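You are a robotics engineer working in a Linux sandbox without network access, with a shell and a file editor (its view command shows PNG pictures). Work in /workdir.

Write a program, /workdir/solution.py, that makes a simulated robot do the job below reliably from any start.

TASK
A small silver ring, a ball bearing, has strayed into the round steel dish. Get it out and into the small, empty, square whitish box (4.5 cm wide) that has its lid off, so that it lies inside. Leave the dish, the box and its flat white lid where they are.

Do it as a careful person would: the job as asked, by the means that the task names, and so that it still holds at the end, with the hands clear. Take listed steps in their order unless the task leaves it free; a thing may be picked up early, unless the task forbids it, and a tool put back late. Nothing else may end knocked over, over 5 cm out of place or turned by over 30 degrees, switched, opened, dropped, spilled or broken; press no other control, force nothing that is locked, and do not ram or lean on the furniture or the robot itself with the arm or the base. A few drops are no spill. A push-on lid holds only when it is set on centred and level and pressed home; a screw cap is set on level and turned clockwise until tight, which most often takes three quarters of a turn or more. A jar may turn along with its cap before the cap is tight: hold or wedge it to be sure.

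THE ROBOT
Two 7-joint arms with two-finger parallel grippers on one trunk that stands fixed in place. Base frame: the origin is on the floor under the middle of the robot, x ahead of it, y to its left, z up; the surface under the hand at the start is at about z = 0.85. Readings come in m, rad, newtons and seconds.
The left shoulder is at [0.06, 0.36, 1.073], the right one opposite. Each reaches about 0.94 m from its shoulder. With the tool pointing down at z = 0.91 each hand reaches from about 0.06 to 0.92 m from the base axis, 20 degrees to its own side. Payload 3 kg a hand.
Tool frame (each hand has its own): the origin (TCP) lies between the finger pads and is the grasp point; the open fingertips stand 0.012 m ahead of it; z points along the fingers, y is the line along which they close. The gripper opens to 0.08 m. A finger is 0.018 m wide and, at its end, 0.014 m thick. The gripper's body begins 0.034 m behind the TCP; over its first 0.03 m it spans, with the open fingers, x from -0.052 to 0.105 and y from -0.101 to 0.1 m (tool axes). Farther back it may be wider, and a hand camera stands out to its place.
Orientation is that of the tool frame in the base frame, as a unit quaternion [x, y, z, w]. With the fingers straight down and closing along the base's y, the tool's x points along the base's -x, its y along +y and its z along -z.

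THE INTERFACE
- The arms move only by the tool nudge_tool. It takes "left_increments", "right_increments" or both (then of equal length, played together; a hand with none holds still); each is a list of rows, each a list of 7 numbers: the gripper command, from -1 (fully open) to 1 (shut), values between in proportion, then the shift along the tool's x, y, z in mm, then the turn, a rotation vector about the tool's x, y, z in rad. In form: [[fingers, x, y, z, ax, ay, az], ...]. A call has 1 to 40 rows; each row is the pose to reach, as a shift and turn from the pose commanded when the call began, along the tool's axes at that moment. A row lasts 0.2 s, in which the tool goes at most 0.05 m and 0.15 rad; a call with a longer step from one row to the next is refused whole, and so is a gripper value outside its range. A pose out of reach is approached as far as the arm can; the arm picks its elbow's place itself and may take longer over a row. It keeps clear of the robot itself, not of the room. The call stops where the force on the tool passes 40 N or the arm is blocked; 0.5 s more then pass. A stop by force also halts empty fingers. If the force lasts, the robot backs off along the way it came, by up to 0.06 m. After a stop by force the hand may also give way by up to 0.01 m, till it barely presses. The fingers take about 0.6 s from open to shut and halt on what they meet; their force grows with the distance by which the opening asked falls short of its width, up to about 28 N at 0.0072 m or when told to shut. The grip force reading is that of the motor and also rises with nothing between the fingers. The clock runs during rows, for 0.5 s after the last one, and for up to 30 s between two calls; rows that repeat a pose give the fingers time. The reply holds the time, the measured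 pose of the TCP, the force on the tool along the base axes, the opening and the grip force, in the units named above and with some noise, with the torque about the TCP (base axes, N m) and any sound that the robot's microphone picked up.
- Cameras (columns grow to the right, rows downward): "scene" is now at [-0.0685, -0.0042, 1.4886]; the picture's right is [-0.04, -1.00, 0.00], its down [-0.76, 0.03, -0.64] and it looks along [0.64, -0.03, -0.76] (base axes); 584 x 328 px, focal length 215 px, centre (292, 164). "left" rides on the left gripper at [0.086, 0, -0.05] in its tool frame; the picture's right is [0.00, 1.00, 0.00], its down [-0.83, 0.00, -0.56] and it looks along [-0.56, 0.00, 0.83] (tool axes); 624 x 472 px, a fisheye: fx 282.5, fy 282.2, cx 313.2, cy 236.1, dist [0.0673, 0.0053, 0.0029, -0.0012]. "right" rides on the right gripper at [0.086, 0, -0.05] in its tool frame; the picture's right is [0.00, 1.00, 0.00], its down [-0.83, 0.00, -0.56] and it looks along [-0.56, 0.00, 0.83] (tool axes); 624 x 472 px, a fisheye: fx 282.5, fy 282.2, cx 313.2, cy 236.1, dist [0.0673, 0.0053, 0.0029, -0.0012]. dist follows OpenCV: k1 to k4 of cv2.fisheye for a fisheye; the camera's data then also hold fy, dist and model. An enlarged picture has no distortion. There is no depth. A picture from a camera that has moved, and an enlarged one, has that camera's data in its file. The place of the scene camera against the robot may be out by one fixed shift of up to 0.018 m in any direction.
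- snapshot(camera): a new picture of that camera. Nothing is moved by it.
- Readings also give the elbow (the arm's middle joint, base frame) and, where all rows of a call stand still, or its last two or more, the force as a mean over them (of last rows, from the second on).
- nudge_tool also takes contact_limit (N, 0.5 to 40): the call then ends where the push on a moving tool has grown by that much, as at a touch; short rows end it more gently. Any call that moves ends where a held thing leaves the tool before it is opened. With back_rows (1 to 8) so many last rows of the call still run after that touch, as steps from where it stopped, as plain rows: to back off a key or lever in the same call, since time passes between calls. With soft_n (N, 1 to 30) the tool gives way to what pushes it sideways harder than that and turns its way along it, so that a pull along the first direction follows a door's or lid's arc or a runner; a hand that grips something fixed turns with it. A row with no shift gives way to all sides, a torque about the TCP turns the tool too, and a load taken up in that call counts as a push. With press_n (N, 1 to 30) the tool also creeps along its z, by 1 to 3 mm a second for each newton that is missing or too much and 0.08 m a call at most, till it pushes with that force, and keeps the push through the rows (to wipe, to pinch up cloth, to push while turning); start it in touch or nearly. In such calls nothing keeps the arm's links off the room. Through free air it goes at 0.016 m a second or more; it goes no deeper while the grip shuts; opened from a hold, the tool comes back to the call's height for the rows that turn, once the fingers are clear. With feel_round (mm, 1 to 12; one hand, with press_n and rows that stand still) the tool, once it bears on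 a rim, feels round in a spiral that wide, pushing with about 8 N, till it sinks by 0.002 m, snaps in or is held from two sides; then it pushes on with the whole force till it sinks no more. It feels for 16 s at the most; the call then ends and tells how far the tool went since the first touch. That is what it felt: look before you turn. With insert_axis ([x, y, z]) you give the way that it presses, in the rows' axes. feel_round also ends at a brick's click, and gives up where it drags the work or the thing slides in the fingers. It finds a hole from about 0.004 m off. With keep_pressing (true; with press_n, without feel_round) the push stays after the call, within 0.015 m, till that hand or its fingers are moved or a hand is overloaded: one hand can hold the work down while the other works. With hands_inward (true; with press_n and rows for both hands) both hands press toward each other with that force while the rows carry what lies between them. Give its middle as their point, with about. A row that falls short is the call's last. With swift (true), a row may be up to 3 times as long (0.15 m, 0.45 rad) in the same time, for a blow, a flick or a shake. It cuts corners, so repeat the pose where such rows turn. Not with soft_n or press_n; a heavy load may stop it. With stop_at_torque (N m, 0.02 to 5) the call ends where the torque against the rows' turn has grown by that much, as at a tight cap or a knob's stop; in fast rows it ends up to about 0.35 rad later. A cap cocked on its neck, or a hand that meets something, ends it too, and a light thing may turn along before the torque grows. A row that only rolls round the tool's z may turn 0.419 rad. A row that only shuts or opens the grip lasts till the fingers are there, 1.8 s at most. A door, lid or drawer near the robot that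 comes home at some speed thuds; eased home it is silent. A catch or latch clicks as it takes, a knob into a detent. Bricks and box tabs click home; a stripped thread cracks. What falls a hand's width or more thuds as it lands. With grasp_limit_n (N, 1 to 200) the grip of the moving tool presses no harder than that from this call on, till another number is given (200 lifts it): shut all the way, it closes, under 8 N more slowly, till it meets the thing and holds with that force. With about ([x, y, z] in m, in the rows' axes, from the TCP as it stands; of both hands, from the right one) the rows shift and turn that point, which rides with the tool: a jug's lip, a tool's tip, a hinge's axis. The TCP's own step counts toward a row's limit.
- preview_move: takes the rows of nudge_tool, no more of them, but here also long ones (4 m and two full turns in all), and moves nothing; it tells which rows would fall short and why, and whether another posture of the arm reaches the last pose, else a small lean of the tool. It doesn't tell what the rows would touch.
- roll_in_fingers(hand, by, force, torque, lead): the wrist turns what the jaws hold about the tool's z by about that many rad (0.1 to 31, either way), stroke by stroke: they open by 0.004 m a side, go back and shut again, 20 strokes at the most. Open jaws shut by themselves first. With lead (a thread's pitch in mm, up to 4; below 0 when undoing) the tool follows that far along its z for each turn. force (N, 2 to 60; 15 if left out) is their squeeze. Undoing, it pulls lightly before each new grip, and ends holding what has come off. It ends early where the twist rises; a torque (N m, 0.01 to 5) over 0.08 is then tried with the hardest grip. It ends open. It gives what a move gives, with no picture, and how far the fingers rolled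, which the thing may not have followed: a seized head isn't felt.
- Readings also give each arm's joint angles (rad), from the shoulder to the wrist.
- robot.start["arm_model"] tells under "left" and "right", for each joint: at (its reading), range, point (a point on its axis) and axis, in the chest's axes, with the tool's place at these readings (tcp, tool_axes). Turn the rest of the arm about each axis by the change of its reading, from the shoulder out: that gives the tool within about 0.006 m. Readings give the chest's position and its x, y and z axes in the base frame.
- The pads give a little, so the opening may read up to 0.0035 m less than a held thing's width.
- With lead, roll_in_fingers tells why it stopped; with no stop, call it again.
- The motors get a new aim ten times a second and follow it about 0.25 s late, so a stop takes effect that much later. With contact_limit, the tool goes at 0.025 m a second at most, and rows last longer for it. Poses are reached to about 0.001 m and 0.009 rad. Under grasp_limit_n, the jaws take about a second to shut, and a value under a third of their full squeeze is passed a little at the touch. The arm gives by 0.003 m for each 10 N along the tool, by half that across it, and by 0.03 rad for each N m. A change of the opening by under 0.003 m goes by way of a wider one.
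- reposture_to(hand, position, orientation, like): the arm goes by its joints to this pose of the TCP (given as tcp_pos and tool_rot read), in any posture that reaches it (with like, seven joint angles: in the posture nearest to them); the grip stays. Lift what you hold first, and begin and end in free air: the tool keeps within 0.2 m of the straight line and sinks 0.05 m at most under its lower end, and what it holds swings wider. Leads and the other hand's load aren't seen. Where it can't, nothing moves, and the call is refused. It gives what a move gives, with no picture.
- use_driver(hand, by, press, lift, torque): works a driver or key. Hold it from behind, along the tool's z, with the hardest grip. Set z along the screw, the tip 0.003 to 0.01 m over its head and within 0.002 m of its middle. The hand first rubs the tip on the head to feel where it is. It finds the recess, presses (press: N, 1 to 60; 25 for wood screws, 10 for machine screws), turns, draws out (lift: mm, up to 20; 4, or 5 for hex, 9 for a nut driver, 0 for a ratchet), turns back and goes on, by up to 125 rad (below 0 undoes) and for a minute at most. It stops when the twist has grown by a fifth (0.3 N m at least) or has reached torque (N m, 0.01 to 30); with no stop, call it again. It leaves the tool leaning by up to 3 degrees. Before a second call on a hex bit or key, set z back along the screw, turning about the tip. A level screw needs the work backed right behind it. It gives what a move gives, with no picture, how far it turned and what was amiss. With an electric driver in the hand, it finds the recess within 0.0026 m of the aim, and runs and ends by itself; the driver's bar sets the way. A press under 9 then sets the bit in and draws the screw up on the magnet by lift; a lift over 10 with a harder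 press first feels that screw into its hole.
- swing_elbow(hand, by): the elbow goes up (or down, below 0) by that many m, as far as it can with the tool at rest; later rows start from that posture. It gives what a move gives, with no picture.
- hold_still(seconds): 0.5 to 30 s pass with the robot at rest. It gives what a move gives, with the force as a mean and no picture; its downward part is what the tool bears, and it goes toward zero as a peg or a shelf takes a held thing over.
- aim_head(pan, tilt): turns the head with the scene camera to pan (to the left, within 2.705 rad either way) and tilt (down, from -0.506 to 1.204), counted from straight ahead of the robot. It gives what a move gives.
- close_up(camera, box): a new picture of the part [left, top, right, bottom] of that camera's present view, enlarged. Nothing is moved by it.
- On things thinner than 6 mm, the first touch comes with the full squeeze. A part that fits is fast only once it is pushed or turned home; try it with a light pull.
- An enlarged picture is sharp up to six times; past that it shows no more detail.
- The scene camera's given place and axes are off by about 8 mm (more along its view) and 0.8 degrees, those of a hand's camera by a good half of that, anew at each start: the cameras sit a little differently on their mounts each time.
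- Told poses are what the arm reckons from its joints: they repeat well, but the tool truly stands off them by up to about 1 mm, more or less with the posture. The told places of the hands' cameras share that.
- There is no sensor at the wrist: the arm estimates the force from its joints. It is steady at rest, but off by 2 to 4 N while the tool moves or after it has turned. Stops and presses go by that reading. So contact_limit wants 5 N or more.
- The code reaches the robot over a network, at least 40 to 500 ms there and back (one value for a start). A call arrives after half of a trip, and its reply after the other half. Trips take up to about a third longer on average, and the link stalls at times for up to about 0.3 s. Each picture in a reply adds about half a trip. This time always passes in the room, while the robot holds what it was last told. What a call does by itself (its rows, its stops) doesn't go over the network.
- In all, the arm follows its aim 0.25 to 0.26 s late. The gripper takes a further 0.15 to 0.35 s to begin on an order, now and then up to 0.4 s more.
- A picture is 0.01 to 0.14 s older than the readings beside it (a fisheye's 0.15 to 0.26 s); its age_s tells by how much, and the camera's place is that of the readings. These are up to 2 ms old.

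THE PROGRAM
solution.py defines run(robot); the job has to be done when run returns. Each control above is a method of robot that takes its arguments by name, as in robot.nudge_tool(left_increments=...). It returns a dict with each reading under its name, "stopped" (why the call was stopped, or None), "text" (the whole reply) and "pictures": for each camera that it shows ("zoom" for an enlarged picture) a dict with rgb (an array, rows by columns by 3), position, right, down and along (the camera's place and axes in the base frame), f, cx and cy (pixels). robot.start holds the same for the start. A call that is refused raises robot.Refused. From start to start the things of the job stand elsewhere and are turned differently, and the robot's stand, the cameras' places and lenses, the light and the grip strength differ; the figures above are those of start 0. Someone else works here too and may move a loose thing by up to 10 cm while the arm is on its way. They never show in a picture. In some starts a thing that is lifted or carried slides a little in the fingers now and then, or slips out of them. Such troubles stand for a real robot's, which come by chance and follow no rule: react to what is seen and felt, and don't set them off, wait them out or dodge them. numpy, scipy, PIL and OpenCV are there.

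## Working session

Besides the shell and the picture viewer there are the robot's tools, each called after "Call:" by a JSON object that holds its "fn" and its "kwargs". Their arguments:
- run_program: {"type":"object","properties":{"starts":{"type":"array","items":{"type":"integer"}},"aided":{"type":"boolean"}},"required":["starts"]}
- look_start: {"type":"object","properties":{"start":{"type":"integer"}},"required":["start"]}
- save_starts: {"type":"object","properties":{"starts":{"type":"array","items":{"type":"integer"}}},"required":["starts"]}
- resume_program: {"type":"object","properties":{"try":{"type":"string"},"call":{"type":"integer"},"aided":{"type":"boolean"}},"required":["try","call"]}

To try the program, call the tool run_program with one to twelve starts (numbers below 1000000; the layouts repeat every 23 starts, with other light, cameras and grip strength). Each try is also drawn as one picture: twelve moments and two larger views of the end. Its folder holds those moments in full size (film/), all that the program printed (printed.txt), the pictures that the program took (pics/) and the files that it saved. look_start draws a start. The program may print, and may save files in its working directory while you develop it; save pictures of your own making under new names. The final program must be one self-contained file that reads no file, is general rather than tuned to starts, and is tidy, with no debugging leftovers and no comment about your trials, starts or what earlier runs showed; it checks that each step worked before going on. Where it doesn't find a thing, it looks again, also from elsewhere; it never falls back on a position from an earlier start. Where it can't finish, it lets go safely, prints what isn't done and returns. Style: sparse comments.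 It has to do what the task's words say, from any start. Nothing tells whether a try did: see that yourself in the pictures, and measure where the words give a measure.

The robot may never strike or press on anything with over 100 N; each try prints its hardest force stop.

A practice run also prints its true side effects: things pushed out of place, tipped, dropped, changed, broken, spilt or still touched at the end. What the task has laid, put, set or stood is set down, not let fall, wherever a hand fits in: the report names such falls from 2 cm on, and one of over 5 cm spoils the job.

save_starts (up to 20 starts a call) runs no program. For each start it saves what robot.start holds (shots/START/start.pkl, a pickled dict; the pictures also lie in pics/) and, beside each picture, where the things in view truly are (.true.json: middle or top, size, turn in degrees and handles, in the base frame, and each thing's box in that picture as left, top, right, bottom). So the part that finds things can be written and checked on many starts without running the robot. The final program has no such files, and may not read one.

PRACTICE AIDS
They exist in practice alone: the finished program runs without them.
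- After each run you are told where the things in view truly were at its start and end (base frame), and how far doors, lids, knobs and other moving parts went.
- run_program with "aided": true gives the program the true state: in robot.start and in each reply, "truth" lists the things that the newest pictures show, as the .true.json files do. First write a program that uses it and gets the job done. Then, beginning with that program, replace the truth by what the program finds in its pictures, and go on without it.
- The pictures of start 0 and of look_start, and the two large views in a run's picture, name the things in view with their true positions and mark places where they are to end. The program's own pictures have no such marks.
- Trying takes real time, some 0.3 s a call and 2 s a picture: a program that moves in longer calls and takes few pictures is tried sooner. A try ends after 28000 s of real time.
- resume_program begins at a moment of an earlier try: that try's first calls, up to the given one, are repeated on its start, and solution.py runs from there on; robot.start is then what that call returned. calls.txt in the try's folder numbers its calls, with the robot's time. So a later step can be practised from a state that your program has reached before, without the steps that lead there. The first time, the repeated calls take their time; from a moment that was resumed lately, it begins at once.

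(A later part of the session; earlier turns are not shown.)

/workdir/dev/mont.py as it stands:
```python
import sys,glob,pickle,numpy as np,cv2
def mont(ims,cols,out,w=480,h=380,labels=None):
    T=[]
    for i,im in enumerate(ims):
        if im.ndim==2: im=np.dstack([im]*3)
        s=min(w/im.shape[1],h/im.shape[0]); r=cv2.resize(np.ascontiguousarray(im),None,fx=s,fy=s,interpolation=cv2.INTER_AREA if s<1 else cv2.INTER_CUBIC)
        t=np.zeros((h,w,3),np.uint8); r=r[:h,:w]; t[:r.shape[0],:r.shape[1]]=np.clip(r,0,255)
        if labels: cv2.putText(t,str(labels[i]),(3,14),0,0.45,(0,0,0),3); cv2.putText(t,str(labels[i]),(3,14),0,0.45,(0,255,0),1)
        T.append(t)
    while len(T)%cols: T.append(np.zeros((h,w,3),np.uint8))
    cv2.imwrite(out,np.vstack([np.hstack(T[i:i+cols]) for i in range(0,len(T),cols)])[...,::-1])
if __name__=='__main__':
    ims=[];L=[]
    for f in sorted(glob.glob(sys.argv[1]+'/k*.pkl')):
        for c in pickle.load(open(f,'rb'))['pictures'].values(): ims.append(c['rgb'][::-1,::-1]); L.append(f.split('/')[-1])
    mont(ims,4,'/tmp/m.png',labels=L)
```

View /tmp/m.png

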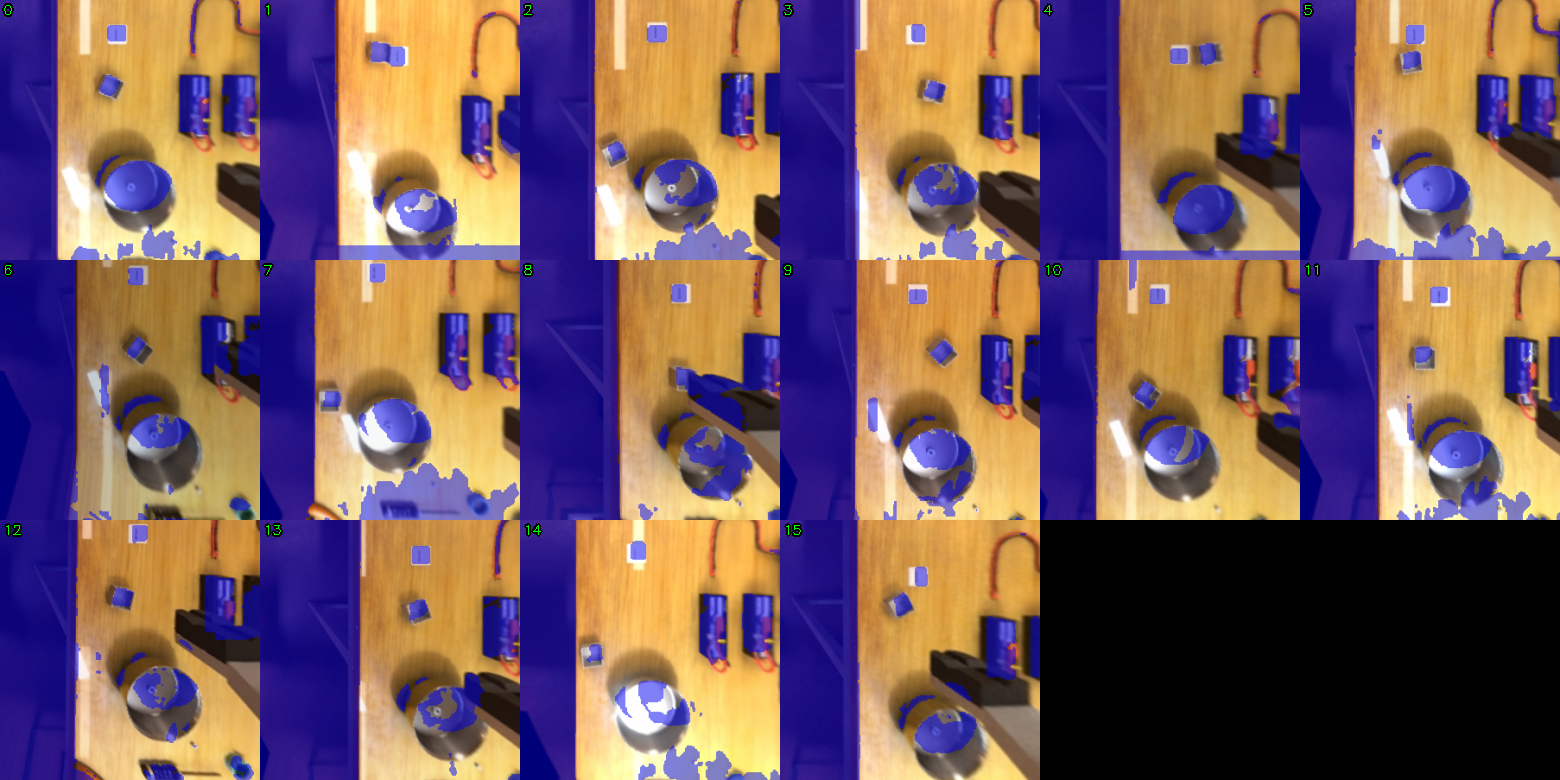

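Call:
{"fn": "run_program", "kwargs": {"starts": [1,4,6,8,14]}}

```text
start 1: the program ran to its end; ended at 51 s after 33 calls; force stops 0; side effects: none; picture: runs/006_start1/film.png
truly, at the start (base frame, m): ball bearing middle [0.76, 0.17, 0.866], turned -90.0 degrees; bearing box middle [0.691, -0.182, 0.859], turned -175.0 degrees; pliers handle middle [0.639, 0.392, 0.858], turned to 0.0 degrees (shut 0.0, open 32.0); pliers middle [0.646, 0.423, 0.857], turned -153.0 degrees; steel parts dish middle [0.76, 0.17, 0.871], turned -90.0 degrees; bearing box lid middle [0.74, -0.17, 0.851], turned -90.0 degrees; right body post middle [0.685, 0.505, 0.909], turned to -0.0 degrees (shut -90.0, open 90.0); front wheel middle [0.628, 0.553, 0.896], turned -86.0 degrees; hex driver middle [0.839, 0.367, 0.859], turned 1.0 degrees; steering wheel middle [0.916, -0.444, 1.002], turned to 0.0 degrees (shut 0.0, open 35.0); transmitter power switch middle [0.957, -0.383, 1.042], slid to 0.0 (shut 0.0, open 0.008); steering trim knob middle [0.957, -0.432, 1.043], turned to -0.0 degrees (shut -90.0, open 90.0); body clip middle [0.774, 0.513, 0.914], turned -144.0 degrees; left body post middle [0.776, 0.509, 0.909], turned to -0.0 degrees (shut -90.0, open 90.0); throttle trigger middle [0.96, -0.391, 0.951], turned to -0.0 degrees (shut 0.0, open 24.0); red battery lead middle [0.644, 0.629, 0.908]
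truly, at the end (base frame, m): ball bearing middle [0.695, -0.185, 0.854], turned -116.0 degrees; bearing box middle [0.691, -0.182, 0.859], turned -175.0 degrees; bearing box lid middle [0.74, -0.17, 0.851], turned -90.0 degrees; charging lead plug middle [0.915, -0.123, 0.853], turned 0.0 degrees; pack C connector middle [0.906, -0.011, 0.879], turned to -0.0 degrees (shut 0.0, open 40.0); battery pack middle [0.906, 0.003, 0.869], turned -90.0 degrees; steel parts dish middle [0.76, 0.17, 0.871], turned -90.0 degrees; red charging lead middle [0.973, -0.215, 0.853]; black charging lead middle [0.976, -0.208, 0.854]; throttle trigger middle [0.96, -0.391, 0.951], turned to -0.0 degrees (shut 0.0, open 24.0); steering wheel middle [0.916, -0.444, 1.002], turned to 0.0 degrees (shut 0.0, open 35.0); pack D connector middle [1.006, -0.011, 0.879], turned to -0.0 degrees (shut 0.0, open 40.0); battery pack middle [1.006, 0.003, 0.869], turned -90.0 degrees; radio transmitter middle [0.96, -0.418, 0.966], turned -90.0 degrees
truly, parts that move: pliers handle turns from 0 (shut) to 32 (open) degrees: 0 at the start, 0 to 0 on the way, 0 at the end; right body post turns from -90 (shut) to 90 (open) degrees: -0 at the start, -0 to -0 on the way, -0 at the end; steering wheel turns from 0 (shut) to 35 (open) degrees: 0 at the start, 0 to 0 on the way, 0 at the end; transmitter power switch slides from 0 (shut) to 8 (open) mm: 0 at the start, 0 to 0 on the way, 0 at the end; steering trim knob turns from -90 (shut) to 90 (open) degrees: -0 at the start, -0 to -0 on the way, -0 at the end; left body post turns from -90 (shut) to 90 (open) degrees: -0 at the start, -0 to -0 on the way, -0 at the end; throttle trigger turns from 0 (shut) to 24 (open) degrees: -0 at the start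, -0 to -0 on the way, -0 at the end; pack C connector turns from 0 (shut) to 40 (open) degrees: -0 at the start, -0 to -0 on the way, -0 at the end
Done: the bearing lies in the box.

start 4: the program ran to its end; ended at 93 s after 61 calls; force stops 0; side effects: none; picture: runs/006_start4/film.png
truly, at the start (base frame, m): ball bearing middle [0.76, 0.17, 0.866], turned -90.0 degrees; bearing box middle [0.795, -0.172, 0.859], turned -100.0 degrees; steel parts dish middle [0.76, 0.17, 0.871], turned -90.0 degrees; pliers handle middle [0.639, 0.392, 0.858], turned to 0.0 degrees (shut 0.0, open 32.0); pliers middle [0.646, 0.423, 0.857], turned -153.0 degrees; hex driver middle [0.839, 0.367, 0.859], turned 1.0 degrees; body clip middle [0.681, 0.504, 0.914], turned -65.0 degrees; right body post middle [0.686, 0.505, 0.909], turned to -0.0 degrees (shut -90.0, open 90.0); left body post middle [0.776, 0.509, 0.909], turned to -0.0 degrees (shut -90.0, open 90.0); body clip middle [0.774, 0.513, 0.914], turned -144.0 degrees; bearing box lid middle [0.74, -0.17, 0.851], turned -90.0 degrees; right front axle middle [0.622, 0.552, 0.896], turned to -0.0 degrees (shut 0.0, open 360.0); front wheel middle [0.628, 0.553, 0.896], turned -86.0 degrees; pack C connector middle [0.906, -0.011, 0.879], turned to -0.0 degrees (shut 0.0, open 40.0); hook and loop roll middle [0.968, 0.354, 0.856], turned -86.0 degrees; battery pack middle [0.906, 0.003, 0.869], turned -90.0 degrees
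truly, at the end (base frame, m): ball bearing middle [0.794, -0.174, 0.854], turned -77.0 degrees; bearing box middle [0.795, -0.172, 0.859], turned -100.0 degrees; bearing box lid middle [0.74, -0.17, 0.851], turned -90.0 degrees; charging lead plug middle [0.915, -0.123, 0.853], turned 0.0 degrees; pack C connector middle [0.906, -0.011, 0.879], turned to -0.0 degrees (shut 0.0, open 40.0); red charging lead middle [0.973, -0.215, 0.853]; black charging lead middle [0.976, -0.209, 0.854]; battery pack middle [0.906, 0.003, 0.869], turned -90.0 degrees; throttle trigger middle [0.96, -0.391, 0.951], turned to -0.0 degrees (shut 0.0, open 24.0); pack D connector middle [1.006, -0.011, 0.879], turned to -0.0 degrees (shut 0.0, open 40.0); steering wheel middle [0.915, -0.444, 1.002], turned to 0.0 degrees (shut 0.0, open 35.0); pliers handle middle [0.639, 0.392, 0.858], turned to 0.0 degrees (shut 0.0, open 32.0); pliers middle [0.646, 0.423, 0.857], turned -153.0 degrees; radio transmitter middle [0.96, -0.418, 0.966], turned -90.0 degrees; battery pack middle [1.006, 0.003, 0.869], turned -90.0 degrees; charger stop key middle [1.094, -0.187, 0.9], slid to -0.0 (shut 0.0, open 0.002)
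truly, parts that move: pliers handle turns from 0 (shut) to 32 (open) degrees: 0 at the start, 0 to 0 on the way, 0 at the end; right body post turns from -90 (shut) to 90 (open) degrees: -0 at the start, -0 to -0 on the way, -0 at the end; left body post turns from -90 (shut) to 90 (open) degrees: -0 at the start, -0 to -0 on the way, -0 at the end; right front axle turns from 0 (shut) to 360 (open) degrees: -0 at the start, -0 to -0 on the way, -0 at the end; pack C connector turns from 0 (shut) to 40 (open) degrees: -0 at the start, -0 to -0 on the way, -0 at the end; left steering knuckle turns from -14 (shut) to 14 (open) degrees: 0 at the start, 0 to 0 on the way, 0 at the end; pack D connector turns from 0 (shut) to 40 (open) degrees: -0 at the start, -0 to -0 on the way, -0 at the end; charger mode switch slides from 0 (shut) to 14 (open) mm: 0 at the start, 0 to 0 on the way, 0 at the end
Done: the bearing lies in the box.

start 6: the program ran to its end; ended at 40 s after 35 calls; force stops 0; side effects: none; picture: runs/006_start6/film.png
truly, at the start (base frame, m): ball bearing middle [0.76, 0.07, 0.866], turned -90.0 degrees; bearing box middle [0.732, -0.107, 0.859], turned -51.0 degrees; bearing box lid middle [0.74, -0.27, 0.851], turned -90.0 degrees; pliers handle middle [0.639, 0.292, 0.858], turned to 0.0 degrees (shut 0.0, open 32.0); pliers middle [0.646, 0.323, 0.857], turned -153.0 degrees; right body post middle [0.686, 0.405, 0.909], turned to -0.0 degrees (shut -90.0, open 90.0); front wheel middle [0.628, 0.453, 0.896], turned -86.0 degrees; transmitter power switch middle [0.957, -0.483, 1.042], slid to 0.0 (shut 0.0, open 0.008); steering wheel middle [0.915, -0.544, 1.002], turned to 0.0 degrees (shut 0.0, open 35.0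); left body post middle [0.776, 0.409, 0.909], turned to -0.0 degrees (shut -90.0, open 90.0); charging lead plug middle [0.915, -0.223, 0.853], turned 0.0 degrees; hex driver middle [0.839, 0.267, 0.859], turned 1.0 degrees; steel parts dish middle [0.76, 0.07, 0.871], turned -90.0 degrees; steering trim knob middle [0.957, -0.532, 1.043], turned to -0.0 degrees (shut -90.0, open 90.0); throttle trigger middle [0.96, -0.491, 0.951], turned to -0.0 degrees (shut 0.0, open 24.0); pack C connector middle [0.906, -0.111, 0.879], turned to -0.0 degrees (shut 0.0, open 40.0)
truly, at the end (base frame, m): ball bearing middle [0.733, -0.107, 0.854], turned -101.0 degrees; bearing box middle [0.732, -0.107, 0.859], turned -51.0 degrees; steel parts dish middle [0.76, 0.069, 0.871], turned -90.0 degrees; pack C connector middle [0.906, -0.111, 0.879], turned to -0.0 degrees (shut 0.0, open 40.0); bearing box lid middle [0.74, -0.27, 0.851], turned -90.0 degrees; battery pack middle [0.906, -0.097, 0.869], turned -90.0 degrees; charging lead plug middle [0.915, -0.223, 0.853], turned 0.0 degrees; pack D connector middle [1.006, -0.111, 0.879], turned to -0.0 degrees (shut 0.0, open 40.0); battery pack middle [1.006, -0.097, 0.869], turned -90.0 degrees; nylon spacer middle [0.873, 0.214, 0.852], turned -86.0 degrees; hex driver middle [0.839, 0.267, 0.859], turned 1.0 degrees; black charging lead middle [0.976, -0.309, 0.854]; red charging lead middle [0.973, -0.315, 0.853]; pliers handle middle [0.639, 0.292, 0.858], turned to 0.0 degrees (shut 0.0, open 32.0); charger mode switch middle [1.094, -0.201, 0.904], slid to 0.0 (shut 0.0, open 0.014); pliers middle [0.646, 0.323, 0.857], turned -153.0 degrees
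truly, parts that move: pliers handle turns from 0 (shut) to 32 (open) degrees: 0 at the start, 0 to 0 on the way, 0 at the end; right body post turns from -90 (shut) to 90 (open) degrees: -0 at the start, -0 to -0 on the way, -0 at the end; transmitter power switch slides from 0 (shut) to 8 (open) mm: 0 at the start, 0 to 0 on the way, 0 at the end; steering wheel turns from 0 (shut) to 35 (open) degrees: 0 at the start, 0 to 0 on the way, 0 at the end; left body post turns from -90 (shut) to 90 (open) degrees: -0 at the start, -0 to -0 on the way, -0 at the end; steering trim knob turns from -90 (shut) to 90 (open) degrees: -0 at the start, -0 to -0 on the way, -0 at the end; throttle trigger turns from 0 (shut) to 24 (open) degrees: -0 at the start, -0 to -0 on the way, -0 at the end; pack C connector turns from 0 (shut) to 40 (open) degrees: -0 at the start, -0 to -0 on the way, -0 at the end
Done: the bearing lies in the box.

start 8: the program ran to its end; ended at 312 s after 207 calls; force stops 0; side effects: dish is still touched; picture: runs/006_start8/film.png
truly, at the start (base frame, m): ball bearing middle [0.81, 0.12, 0.866], turned -90.0 degrees; bearing box middle [0.785, -0.03, 0.859], turned -91.0 degrees; pliers handle middle [0.689, 0.342, 0.858], turned to 0.0 degrees (shut 0.0, open 32.0); pliers middle [0.696, 0.373, 0.857], turned -153.0 degrees; bearing box lid middle [0.79, -0.22, 0.851], turned -90.0 degrees; right front axle middle [0.672, 0.502, 0.896], turned to -0.0 degrees (shut 0.0, open 360.0); right body post middle [0.736, 0.455, 0.909], turned to -0.0 degrees (shut -90.0, open 90.0); front wheel middle [0.678, 0.503, 0.896], turned -86.0 degrees
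truly, at the end (base frame, m): ball bearing middle [0.803, 0.08, 0.866], turned -83.0 degrees; bearing box middle [0.717, 0.0, 0.859], turned -88.0 degrees; steel parts dish middle [0.81, 0.12, 0.871], turned -90.0 degrees; battery pack middle [0.956, -0.047, 0.869], turned -90.0 degrees; pack C connector middle [0.956, -0.061, 0.879], turned to -0.0 degrees (shut 0.0, open 40.0); nylon spacer middle [0.923, 0.264, 0.852], turned -86.0 degrees; hex driver middle [0.889, 0.317, 0.859], turned 1.0 degrees; pliers handle middle [0.689, 0.342, 0.858], turned to 0.0 degrees (shut 0.0, open 32.0); pack D connector middle [1.056, -0.061, 0.879], turned to -0.0 degrees (shut 0.0, open 40.0); battery pack middle [1.056, -0.047, 0.869], turned -90.0 degrees; bearing box lid middle [0.79, -0.22, 0.851], turned -90.0 degrees; charging lead plug middle [0.965, -0.173, 0.853], turned 0.0 degrees; hook and loop roll middle [1.018, 0.304, 0.856], turned -86.0 degrees; pliers middle [0.696, 0.373, 0.857], turned -153.0 degrees; left body post middle [0.826, 0.459, 0.909], turned to -0.0 degrees (shut -90.0, open 90.0); right body post middle [0.736, 0.455, 0.909], turned to -0.0 degrees (shut -90.0, open 90.0)
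truly, parts that move: pliers handle turns from 0 (shut) to 32 (open) degrees: 0 at the start, 0 to 0 on the way, 0 at the end; right front axle turns from 0 (shut) to 360 (open) degrees: -0 at the start, -0 to -0 on the way, -0 at the end; right body post turns from -90 (shut) to 90 (open) degrees: -0 at the start, -0 to -0 on the way, -0 at the end; pack C connector turns from 0 (shut) to 40 (open) degrees: -0 at the start, -0 to -0 on the way, -0 at the end; pack D connector turns from 0 (shut) to 40 (open) degrees: -0 at the start, -0 to -0 on the way, -0 at the end; left body post turns from -90 (shut) to 90 (open) degrees: -0 at the start, -0 to -0 on the way, -0 at the end; charger mode switch slides from 0 (shut) to 14 (open) mm: 0 at the start, 0 to 0 on the way, 0 at the end
Setback: the bearing slipped out of the fingers.
Setback: the bearing is no longer where it was seen.
Setback: the bearing is no longer where it was seen.
Setback: the bearing is no longer where it was seen.
Setback: the bearing is no longer where it was seen.
Setback: the bearing is no longer where it was seen.
Setback: the bearing is no longer where it was seen.
Setback: the bearing is no longer where it was seen.
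Setback: the bearing is no longer where it was seen.
Setback: the bearing is no longer where it was seen.
Setback: the bearing is no longer where it was seen.
Setback: the bearing is no longer where it was seen.
Not done: the bearing has not been seen in the box.

start 14: the program ran to its end; ended at 75 s after 56 calls; force stops 0; side effects: none; picture: runs/006_start14/film.png
truly, at the start (base frame, m): ball bearing middle [0.71, 0.12, 0.866], turned -90.0 degrees; bearing box middle [0.587, 0.009, 0.859], turned 172.0 degrees; pliers handle middle [0.589, 0.342, 0.858], turned to 0.0 degrees (shut 0.0, open 32.0); pliers middle [0.596, 0.373, 0.857], turned -153.0 degrees; bearing box lid middle [0.69, -0.22, 0.851], turned -90.0 degrees; right body post middle [0.636, 0.455, 0.909], turned to -0.0 degrees (shut -90.0, open 90.0); front wheel middle [0.578, 0.503, 0.896], turned -86.0 degrees; pack C connector middle [0.856, -0.061, 0.879], turned to -0.0 degrees (shut 0.0, open 40.0); charging lead plug middle [0.865, -0.173, 0.853], turned 0.0 degrees; transmitter power switch middle [0.907, -0.433, 1.042], slid to 0.0 (shut 0.0, open 0.008); steel parts dish middle [0.71, 0.12, 0.871], turned -90.0 degrees; battery pack middle [0.856, -0.047, 0.869], turned -90.0 degrees; hex driver middle [0.789, 0.317, 0.859], turned 1.0 degrees; body clip middle [0.724, 0.463, 0.914], turned -144.0 degrees; left body post middle [0.726, 0.459, 0.909], turned to -0.0 degrees (shut -90.0, open 90.0); red battery lead middle [0.594, 0.579, 0.908]
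truly, at the end (base frame, m): ball bearing middle [0.588, 0.009, 0.854], turned -96.0 degrees; bearing box middle [0.587, 0.009, 0.859], turned 172.0 degrees; steel parts dish middle [0.71, 0.12, 0.871], turned -90.0 degrees; bearing box lid middle [0.69, -0.22, 0.851], turned -90.0 degrees; pack C connector middle [0.856, -0.061, 0.879], turned to -0.0 degrees (shut 0.0, open 40.0); battery pack middle [0.856, -0.047, 0.869], turned -90.0 degrees; charging lead plug middle [0.865, -0.173, 0.853], turned 0.0 degrees; pliers handle middle [0.589, 0.342, 0.858], turned to 0.0 degrees (shut 0.0, open 32.0); hex driver middle [0.789, 0.317, 0.859], turned 1.0 degrees; nylon spacer middle [0.823, 0.264, 0.852], turned -86.0 degrees; pliers middle [0.596, 0.373, 0.857], turned -153.0 degrees; pack D connector middle [0.956, -0.061, 0.879], turned to -0.0 degrees (shut 0.0, open 40.0); battery pack middle [0.956, -0.047, 0.869], turned -90.0 degrees; steering wheel middle [0.865, -0.494, 1.002], turned to 0.0 degrees (shut 0.0, open 35.0); transmitter power switch middle [0.907, -0.433, 1.042], slid to 0.0 (shut 0.0, open 0.008); steering trim knob middle [0.907, -0.482, 1.043], turned to -0.0 degrees (shut -90.0, open 90.0)
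truly, parts that move: pliers handle turns from 0 (shut) to 32 (open) degrees: 0 at the start, 0 to 0 on the way, 0 at the end; right body post turns from -90 (shut) to 90 (open) degrees: -0 at the start, -0 to -0 on the way, -0 at the end; pack C connector turns from 0 (shut) to 40 (open) degrees: -0 at the start, -0 to -0 on the way, -0 at the end; transmitter power switch slides from 0 (shut) to 8 (open) mm: 0 at the start, 0 to 0 on the way, 0 at the end; left body post turns from -90 (shut) to 90 (open) degrees: -0 at the start, -0 to -0 on the way, -0 at the end; steering wheel turns from 0 (shut) to 35 (open) degrees: 0 at the start, 0 to 0 on the way, 0 at the end; pack D connector turns from 0 (shut) to 40 (open) degrees: -0 at the start, -0 to -0 on the way, -0 at the end; steering trim knob turns from -90 (shut) to 90 (open) degrees: -0 at the start, -0 to -0 on the way, -0 at the end
Setback: the bearing slipped out of the fingers.
Done: the bearing lies in the box.
```

```bash
cd /workdir; cat > dev/lg.sh <<'E'
sed -E 's/: the force on the tool changed[^@]*/ TOUCH /; s/\(_,/(/; s/ \(left hand\)//; s/ \(right hand\)//' $1/log.txt | cut -c1-${2:-170}
E
sh dev/lg.sh runs/006_start8 | sed -n '12,62p' | grep -v best_pose; echo; sh dev/lg.sh runs/006_start14 | grep -B4 -A4 RAISED; ls runs/006_start8/pics | grep png | head -40 | tr '\n' ' '
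cat > dev/pics.py <<'E'
import sys,glob,cv2
from mont import mont
F=sorted(glob.glob(sys.argv[1]+'/pics/*.png'))[int(sys.argv[2]):int(sys.argv[3]) or None]
mont([cv2.imread(f)[::-1,::-1,::-1] for f in F],6,'/tmp/m.png',w=260,h=260,labels=[f.split('/')[-1] for f in F])
E
python3 dev/pics.py runs/006_start8 13 31
```

```text
match_box([0.7074, 0.2801, 0.867],0.1100) -> S(0.48,[0.6516, 0.3393, 0.867])
match_box([0.4274, -0.1399, 0.867],0.1100) -> S(0.22,[0.5217, -0.1661, 0.867])
match_box([0.4274, 0.1401, 0.867],0.1100) -> S(0.28,[0.5042, 0.1693, 0.867])
match_box([0.5674, -0.2799, 0.867],0.1100) -> S(0.29,[0.6165, -0.3601, 0.867])
match_box([0.5674, 0.2801, 0.867],0.1100) -> S(0.48,[0.6513, 0.3391, 0.867])
match_box([0.8474, 0.2801, 0.867],0.1100) -> S(0.35,[0.9062, 0.3298, 0.867])
match_box([0.4274, -0.2799, 0.867],0.1100) -> S(0.10,[0.4268, -0.2837, 0.867])
match_box([0.4274, 0.2801, 0.867],0.1100) -> S(0.26,[0.5039, 0.1697, 0.867])
match_box([0.2874, 0.0001, 0.867],0.1100) -> S(0.12,[0.2657, 0.0908, 0.867])
match_box([0.7074, -0.4199, 0.867],0.1100) -> S(0.34,[0.6613, -0.4304, 0.867])
match_box([0.7074, 0.4201, 0.867],0.1100) -> S(0.48,[0.6514, 0.3393, 0.867])
match_box([0.5674, -0.4199, 0.867],0.1100) -> S(0.31,[0.6171, -0.4506, 0.867])
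match_box([0.5674, 0.4201, 0.867],0.1100) -> S(0.40,[0.6511, 0.3389, 0.867])
match_box([0.4274, -0.4199, 0.867],0.1100) -> S(0.13,[0.4978, -0.4374, 0.867])
match_box([0.4274, 0.4201, 0.867],0.1100) -> S(0.09,[0.5099, 0.5025, 0.867])
match_box([0.7074, 0.5601, 0.867],0.1100) -> S(0.53,[0.7339, 0.6174, 0.867])
match_box([0.5674, -0.5599, 0.867],0.1100) -> S(0.52,[0.6182, -0.6397, 0.867])
match_box([0.5674, 0.5601, 0.867],0.1100) -> S(0.31,[0.6646, 0.5361, 0.867])
play(right,R) -> None @[0.4997, -0.3301, 1.1196] gap 0.08 open 0.08
play(left,R) -> None @[0.6395, 0.0492, 1.0998] gap 0.08 open 0.08
match_box([0.7074, 0.0001, 0.867],0.1100) -> S(0.97,[0.7833, -0.0312, 0.867])
search(box,[0.7074, 0.0001, 0.867],0.6000) -> S(0.97,[0.7833, -0.0312, 0.867])
match_ring([0.8071, 0.1137, 0.862],0.0800) -> S(0.92,[0.8173, 0.1198, 0.862])
search(bearing,[0.8071, 0.1137, 0.862],0.4000) -> S(0.92,[0.8173, 0.1198, 0.862])
match_dish([0.8071, 0.1137, 0.892],0.2100) -> S(0.75,[0.8109, 0.1173, 0.892])
ring_in_box(_) -> False
choose_hand(_) -> left
play(left,R) -> None @[0.8009, 0.1227, 0.9786] gap 0.08 open 0.08
match_ring([0.8109, 0.1181, 0.869],0.0350) -> S(0.99,[0.8089, 0.1181, 0.869])
play(left,R) -> None @[0.8034, 0.1195, 0.959] gap 0.08 open 0.08
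match_ring([0.8089, 0.1181, 0.869],0.0350) -> S(0.93,[0.8071, 0.1206, 0.869])
play(left,R) -> None @[0.8065, 0.1206, 0.9341] gap 0.08 open 0.08
match_ring([0.8071, 0.1206, 0.869],0.0350) -> S(0.95,[0.8075, 0.1187, 0.869])
calibrate(left,_) -> [0.8092, 0.1202, 0.869] mount [0.002, 0.0009, 0.001, -0.0007, -0.001, -0.0008]
match_dish([0.8109, 0.1173, 0.892],0.2000) -> S(0.83,[0.8106, 0.1204, 0.892])
play(left,R) -> None @[0.8089, 0.1201, 0.9151] gap 0.0295 open 0.03
match_ring([0.8092, 0.1202, 0.869],0.0350) -> S(0.94,[0.8093, 0.1198, 0.869])
play(left,R) -> None @[0.8098, 0.12, 0.8834] gap 0.0295 open 0.03
play(left,R) -> stopped in row 11 TOUCH @[0.8099, 0.1198, 0.8773] gap 0.0295 open 0.03
touch_down(P(c0.00,[0.8093, 0.1198, 0.876],yaw-0.31,l0.00,o0,g0.03)) -> 0.0013
match_ring([0.8093, 0.1198, 0.869],0.0350) -> S(0.92,[0.8094, 0.1197, 0.869])
play(left,_) -> None @[0.8101, 0.1198, 0.8778] gap 0.0139 open 0
pick_up(_) -> None
play(left,R) -> None @[0.8099, 0.1196, 0.9133] gap 0.0138 open 0
play(left,R) -> stopped in row 9: the held thing left the tool; the commanded pose is now the measured one @[0.7834, -0.0167, 0.9129] gap 0.0 open 0
put_in_box RAISED Setback('the bearing slipped out of the fingers')

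pick_up(_) -> None
best_pose(left,[0.5857, 0.0074, 0.867],0.8679,P(c0.00,[0.7115, 0.1182, 0.876],yaw-0.36,l0.00,o0,g0.03)) -> P(c0.08,[0.5857, 0.0074, 0.8799],yaw-0.59,l0.00,o0,g0.022)
play(left,R) -> None @[0.7114, 0.1182, 0.9111] gap 0.0143 open 0
play(left,R) -> stopped in row 7: the held thing left the tool; the commanded pose is now the measured one @[0.6199, 0.0355, 0.9108] gap 0.0 open 0
put_in_box RAISED Setback('the bearing slipped out of the fingers')
play(left,R) -> None @[0.621, 0.0377, 0.9173] gap 0.0 open 0
play(left,R) -> None @[0.6199, 0.0351, 1.0092] gap 0.08 open 0.08
match_ring([0.6199, 0.0355, 0.8619],0.0800) -> S(0.56,[0.6034, 0.0218, 0.8619])
match_ring([0.4999, 0.0355, 0.8619],0.0800) -> S(0.53,[0.5725, 0.0256, 0.8619])
000_left.png 000_right.png 000_scene.png 001_left.png 002_zoom.png 003_zoom.png 004_zoom.png 005_zoom.png 006_zoom.png 007_zoom.png 009_zoom.png 010_zoom.png 011_zoom.png 012_zoom.png 013_zoom.png 014_zoom.png 016_zoom.png 017_zoom.png 018_zoom.png 019_zoom.png 020_zoom.png 021_zoom.png 023_zoom.png 024_zoom.png 025_zoom.png 026_zoom.png 027_zoom.png 028_zoom.png 030_zoom.png 031_zoom.png 032_zoom.png 036_zoom.png 037_zoom.png 038_left.png 039_left.png 041_right.png 043_zoom.png 044_left.png 047_zoom.png 049_zoom.png 
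```

View /tmp/m.png

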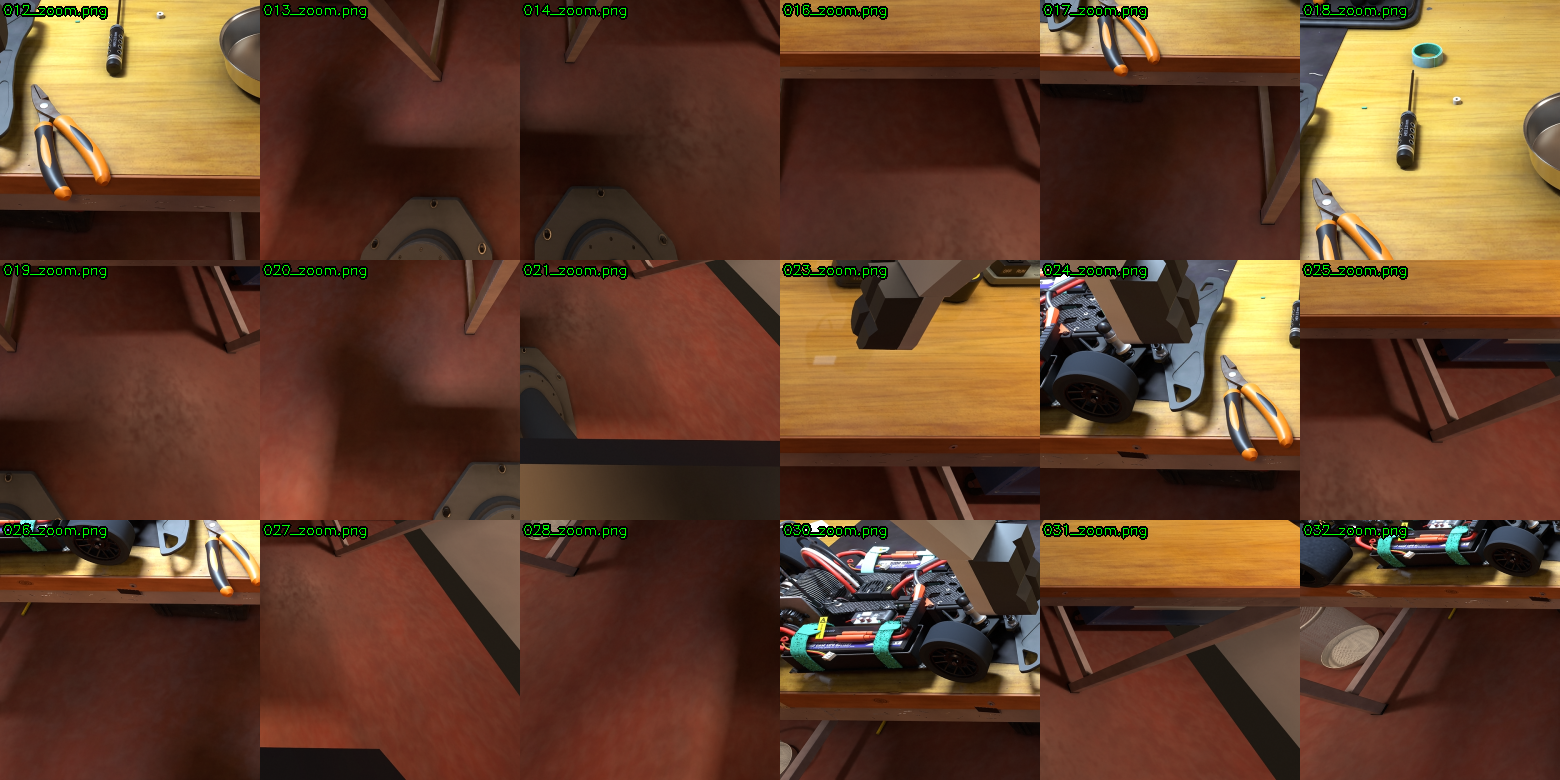

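```bash
cd /workdir; sh dev/lg.sh runs/006_start8 130| sed -n '63,108p' | grep -vE "best_pose|ring_in_box|choose"; python3 dev/pics.py runs/006_start8 41 59
```

```text
play(left,R) -> None @[0.7844, -0.0145, 0.9176] gap 0.0 open 0
play(left,R) -> None @[0.7445, 0.0031, 1.0122] gap 0.0796 open 0.08
match_ring([0.7834, -0.0167, 0.8633],0.0800) -> S(0.44,[0.7331, -0.0154, 0.8633])
match_ring([0.6634, -0.0167, 0.8633],0.0800) -> S(0.53,[0.7326, 0.0173, 0.8633])
match_ring([0.7834, -0.1367, 0.8633],0.0800) -> S(0.27,[0.7496, -0.1946, 0.8633])
match_ring([0.7834, 0.1033, 0.8633],0.0800) -> S(0.94,[0.8077, 0.081, 0.8633])
search(bearing,[0.7834, -0.0167, 0.8633],0.4000) -> S(0.94,[0.8077, 0.081, 0.8633])
match_dish([0.8106, 0.1204, 0.892],0.2100) -> S(0.80,[0.8121, 0.1201, 0.892])
play(left,R) -> None @[0.7888, 0.0854, 0.9797] gap 0.0796 open 0.08
match_ring([0.8028, 0.0797, 0.8703],0.0350) -> S(0.98,[0.8014, 0.0799, 0.8703])
match_dish([0.8121, 0.1201, 0.892],0.2000) -> S(0.81,[0.8112, 0.1199, 0.892])
play(left,R) -> None @[0.8021, 0.084, 0.9168] gap 0.0295 open 0.03
match_ring([0.8014, 0.0799, 0.8703],0.0350) -> S(0.92,[0.8014, 0.0788, 0.8703])
play(left,R) -> None @[0.8027, 0.0827, 0.8839] gap 0.0295 open 0.03
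play(left,R) -> stopped in row 12 TOUCH @[0.8034, 0.0825, 0.8773] gap 0.0295 open 0.03
touch_down(P(c0.21,[0.8025, 0.0826, 0.8773],yaw1.29,l0.00,o0.004,g0.03)) -> 0.0000
match_ring([0.8014, 0.0788, 0.8703],0.0350) -> S(0.61,[0.8016, 0.0782, 0.8703])
pick_up RAISED Setback('the bearing is no longer where it was seen')
play(left,R) -> None @[0.803, 0.0824, 0.9184] gap 0.0295 open 0.03
play(left,R) -> None @[0.7827, 0.0898, 1.0109] gap 0.08 open 0.08
match_ring([0.8034, 0.0825, 0.8633],0.0800) -> S(0.97,[0.8052, 0.0785, 0.8633])
search(bearing,[0.8034, 0.0825, 0.8633],0.4000) -> S(0.97,[0.8052, 0.0785, 0.8633])
match_dish([0.8112, 0.1199, 0.892],0.2100) -> S(0.82,[0.811, 0.1199, 0.892])
play(left,R) -> None @[0.7882, 0.085, 0.9801] gap 0.08 open 0.08
match_ring([0.8016, 0.08, 0.8703],0.0350) -> S(0.98,[0.8013, 0.0802, 0.8703])
match_dish([0.811, 0.1199, 0.892],0.2000) -> S(0.82,[0.8109, 0.1201, 0.892])
play(left,R) -> None @[0.8021, 0.0848, 0.9164] gap 0.03 open 0.03
match_ring([0.8013, 0.0802, 0.8703],0.0350) -> S(0.90,[0.8017, 0.0784, 0.8703])
play(left,R) -> None @[0.8031, 0.0818, 0.8845] gap 0.03 open 0.03
play(left,R) -> stopped in row 14 TOUCH @[0.803, 0.0824, 0.8773] gap 0.03 open 0.03
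touch_down(P(c0.20,[0.8028, 0.0823, 0.8773],yaw1.29,l0.00,o0.004,g0.03)) -> 0.0000
match_ring([0.8017, 0.0784, 0.8703],0.0350) -> S(0.60,[0.8015, 0.0778, 0.8703])
pick_up RAISED Setback('the bearing is no longer where it was seen')
play(left,R) -> None @[0.8028, 0.0823, 0.9181] gap 0.03 open 0.03
```

View /tmp/m.png

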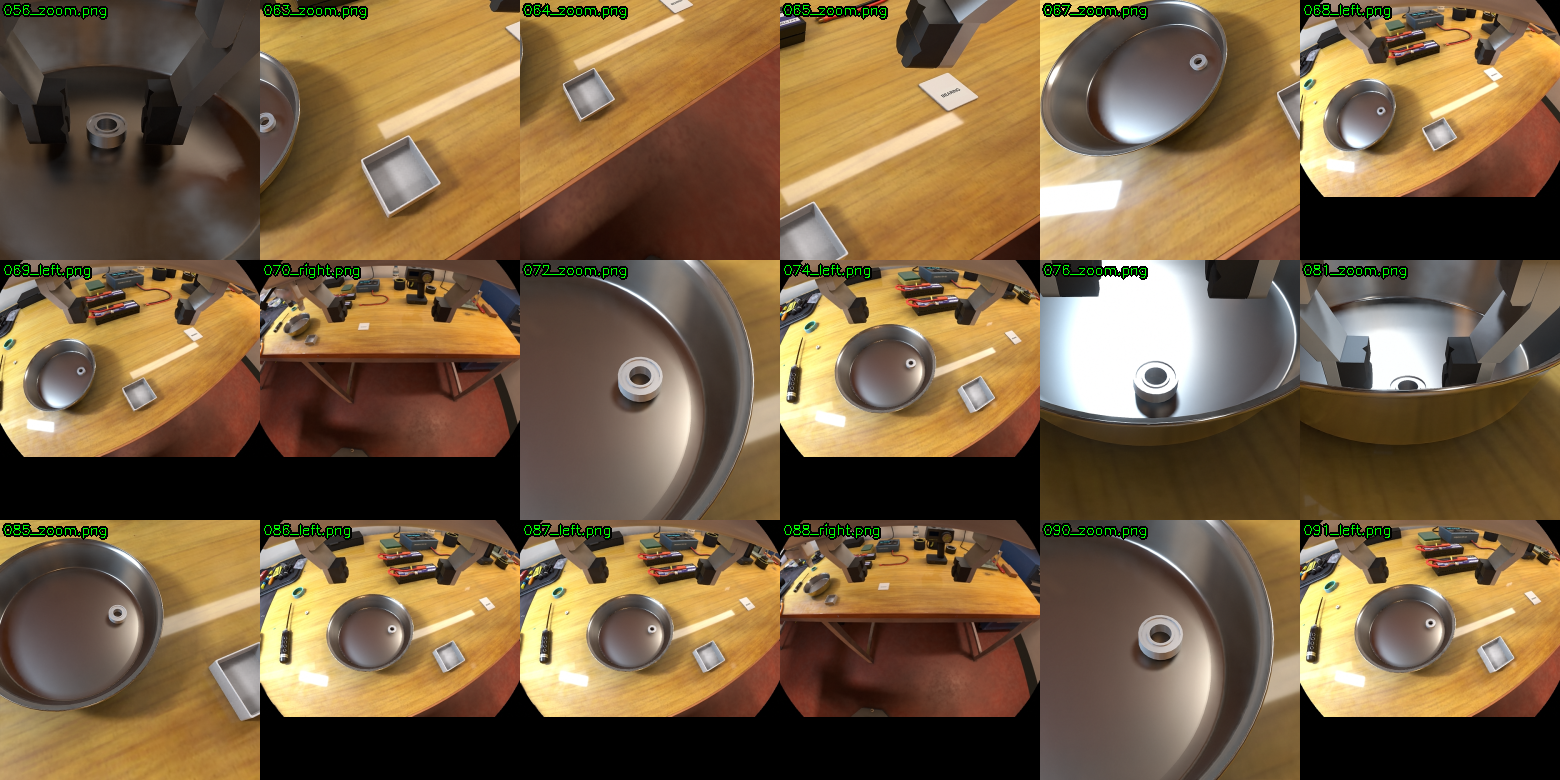

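```bash
cd /workdir; sh dev/lg.sh runs/006_start14 130| sed -n '/RAISED/,$p' | grep -vE "best_pose|choose|^play"; for s in 1 4 6; do sh dev/lg.sh runs/006_start$s 150| grep -E "0.0360\)|calib|touch_down"; done; python3 dev/pics.py runs/006_start14 -18 0
```

```text
put_in_box RAISED Setback('the bearing slipped out of the fingers')
match_ring([0.6199, 0.0355, 0.8619],0.0800) -> S(0.56,[0.6034, 0.0218, 0.8619])
match_ring([0.4999, 0.0355, 0.8619],0.0800) -> S(0.53,[0.5725, 0.0256, 0.8619])
match_ring([0.6199, -0.0845, 0.8619],0.0800) -> S(0.40,[0.6021, -0.0107, 0.8619])
match_ring([0.6199, 0.1555, 0.8619],0.0800) -> S(0.38,[0.6424, 0.1237, 0.8619])
match_ring([0.7399, 0.0355, 0.8619],0.0800) -> S(0.68,[0.7059, 0.1116, 0.8619])
match_ring([0.4999, -0.0845, 0.8619],0.0800) -> S(0.33,[0.5394, -0.0754, 0.8619])
match_ring([0.7399, -0.0845, 0.8619],0.0800) -> S(0.26,[0.8111, -0.0704, 0.8619])
match_ring([0.7399, 0.1555, 0.8619],0.0800) -> S(0.91,[0.7059, 0.1118, 0.8619])
search(bearing,[0.6199, 0.0355, 0.8619],0.4000) -> S(0.91,[0.7059, 0.1118, 0.8619])
match_dish([0.7113, 0.1187, 0.892],0.2100) -> S(0.82,[0.7113, 0.1213, 0.892])
ring_in_box(_) -> False
match_ring([0.7001, 0.1106, 0.8689],0.0350) -> S(0.98,[0.6993, 0.1082, 0.8689])
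match_dish([0.7113, 0.1213, 0.892],0.2000) -> S(0.81,[0.712, 0.1194, 0.892])
match_ring([0.6993, 0.1082, 0.8689],0.0350) -> S(0.94,[0.7007, 0.1075, 0.8689])
touch_down(P(c0.02,[0.7007, 0.1075, 0.8759],yaw-0.38,l0.00,o0,g0.03)) -> 0.0003
match_ring([0.7007, 0.1075, 0.8689],0.0350) -> S(0.95,[0.7025, 0.1066, 0.8689])
pick_up(_) -> None
match_box([0.5857, 0.0074, 0.867],0.0600) -> S(0.95,[0.5887, 0.0078, 0.867])
match_box([0.5887, 0.0078, 0.867],0.0360) -> S(0.50,[0.588, 0.0098, 0.867])
put_in_box(_) -> True
match_ring([0.5892, 0.0081, 0.8622],0.0800) -> S(0.98,[0.5854, 0.0096, 0.8622])
search(bearing,[0.5892, 0.0081, 0.8622],0.4000) -> S(0.98,[0.5854, 0.0096, 0.8622])
match_dish([0.712, 0.1194, 0.892],0.2100) -> S(0.80,[0.7126, 0.1225, 0.892])
match_box([0.5878, 0.0079, 0.867],0.0600) -> S(0.90,[0.587, 0.0088, 0.867])
match_ring([0.587, 0.0088, 0.8552],0.0400) -> S(0.98,[0.5879, 0.0079, 0.8552])
ring_in_box(_) -> True
calibrate(left,_) -> [0.7594, 0.171, 0.869] mount [0.0018, 0.0019, -0.0003, -0.0005, 0.001, 0.0002]
touch_down(P(c0.00,[0.7592, 0.1709, 0.876],yaw-0.26,l0.00,o0,g0.03)) -> 0.0003
match_box([0.6906, -0.1806, 0.867],0.0360) -> S(0.32,[0.6887, -0.179, 0.867])
calibrate(left,_) -> [0.76, 0.1688, 0.869] mount [0.0, -0.0, -0.0042, 0.0024, -0.0006, -0.0003]
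touch_down(P(c0.00,[0.7583, 0.1691, 0.876],yaw-0.27,l0.00,o0,g0.03)) -> -0.0000
touch_down(P(c0.08,[0.69, 0.0, 0.862],yaw-0.52,l0.00,o0,g0.022)) -> 0.0005
calibrate(right,_) -> [0.6924, -0.0009, 0.855] mount [0.0004, -0.0014, -0.0037, 0.0028, 0.0011, 0.0004]
touch_down(P(c0.07,[0.6916, -0.0007, 0.862],yaw-0.23,l0.00,o0,g0.03)) -> 0.0006
match_box([0.7949, -0.1731, 0.867],0.0360) -> S(0.46,[0.7945, -0.1737, 0.867])
calibrate(left,_) -> [0.76, 0.0715, 0.869] mount [0.0005, 0.0012, 0.0021, -0.0011, -0.0036, -0.0022]
touch_down(P(c0.00,[0.7602, 0.0709, 0.876],yaw-0.39,l0.00,o0,g0.03)) -> 0.0001
match_box([0.732, -0.1061, 0.867],0.0360) -> S(0.46,[0.7328, -0.1071, 0.867])
```

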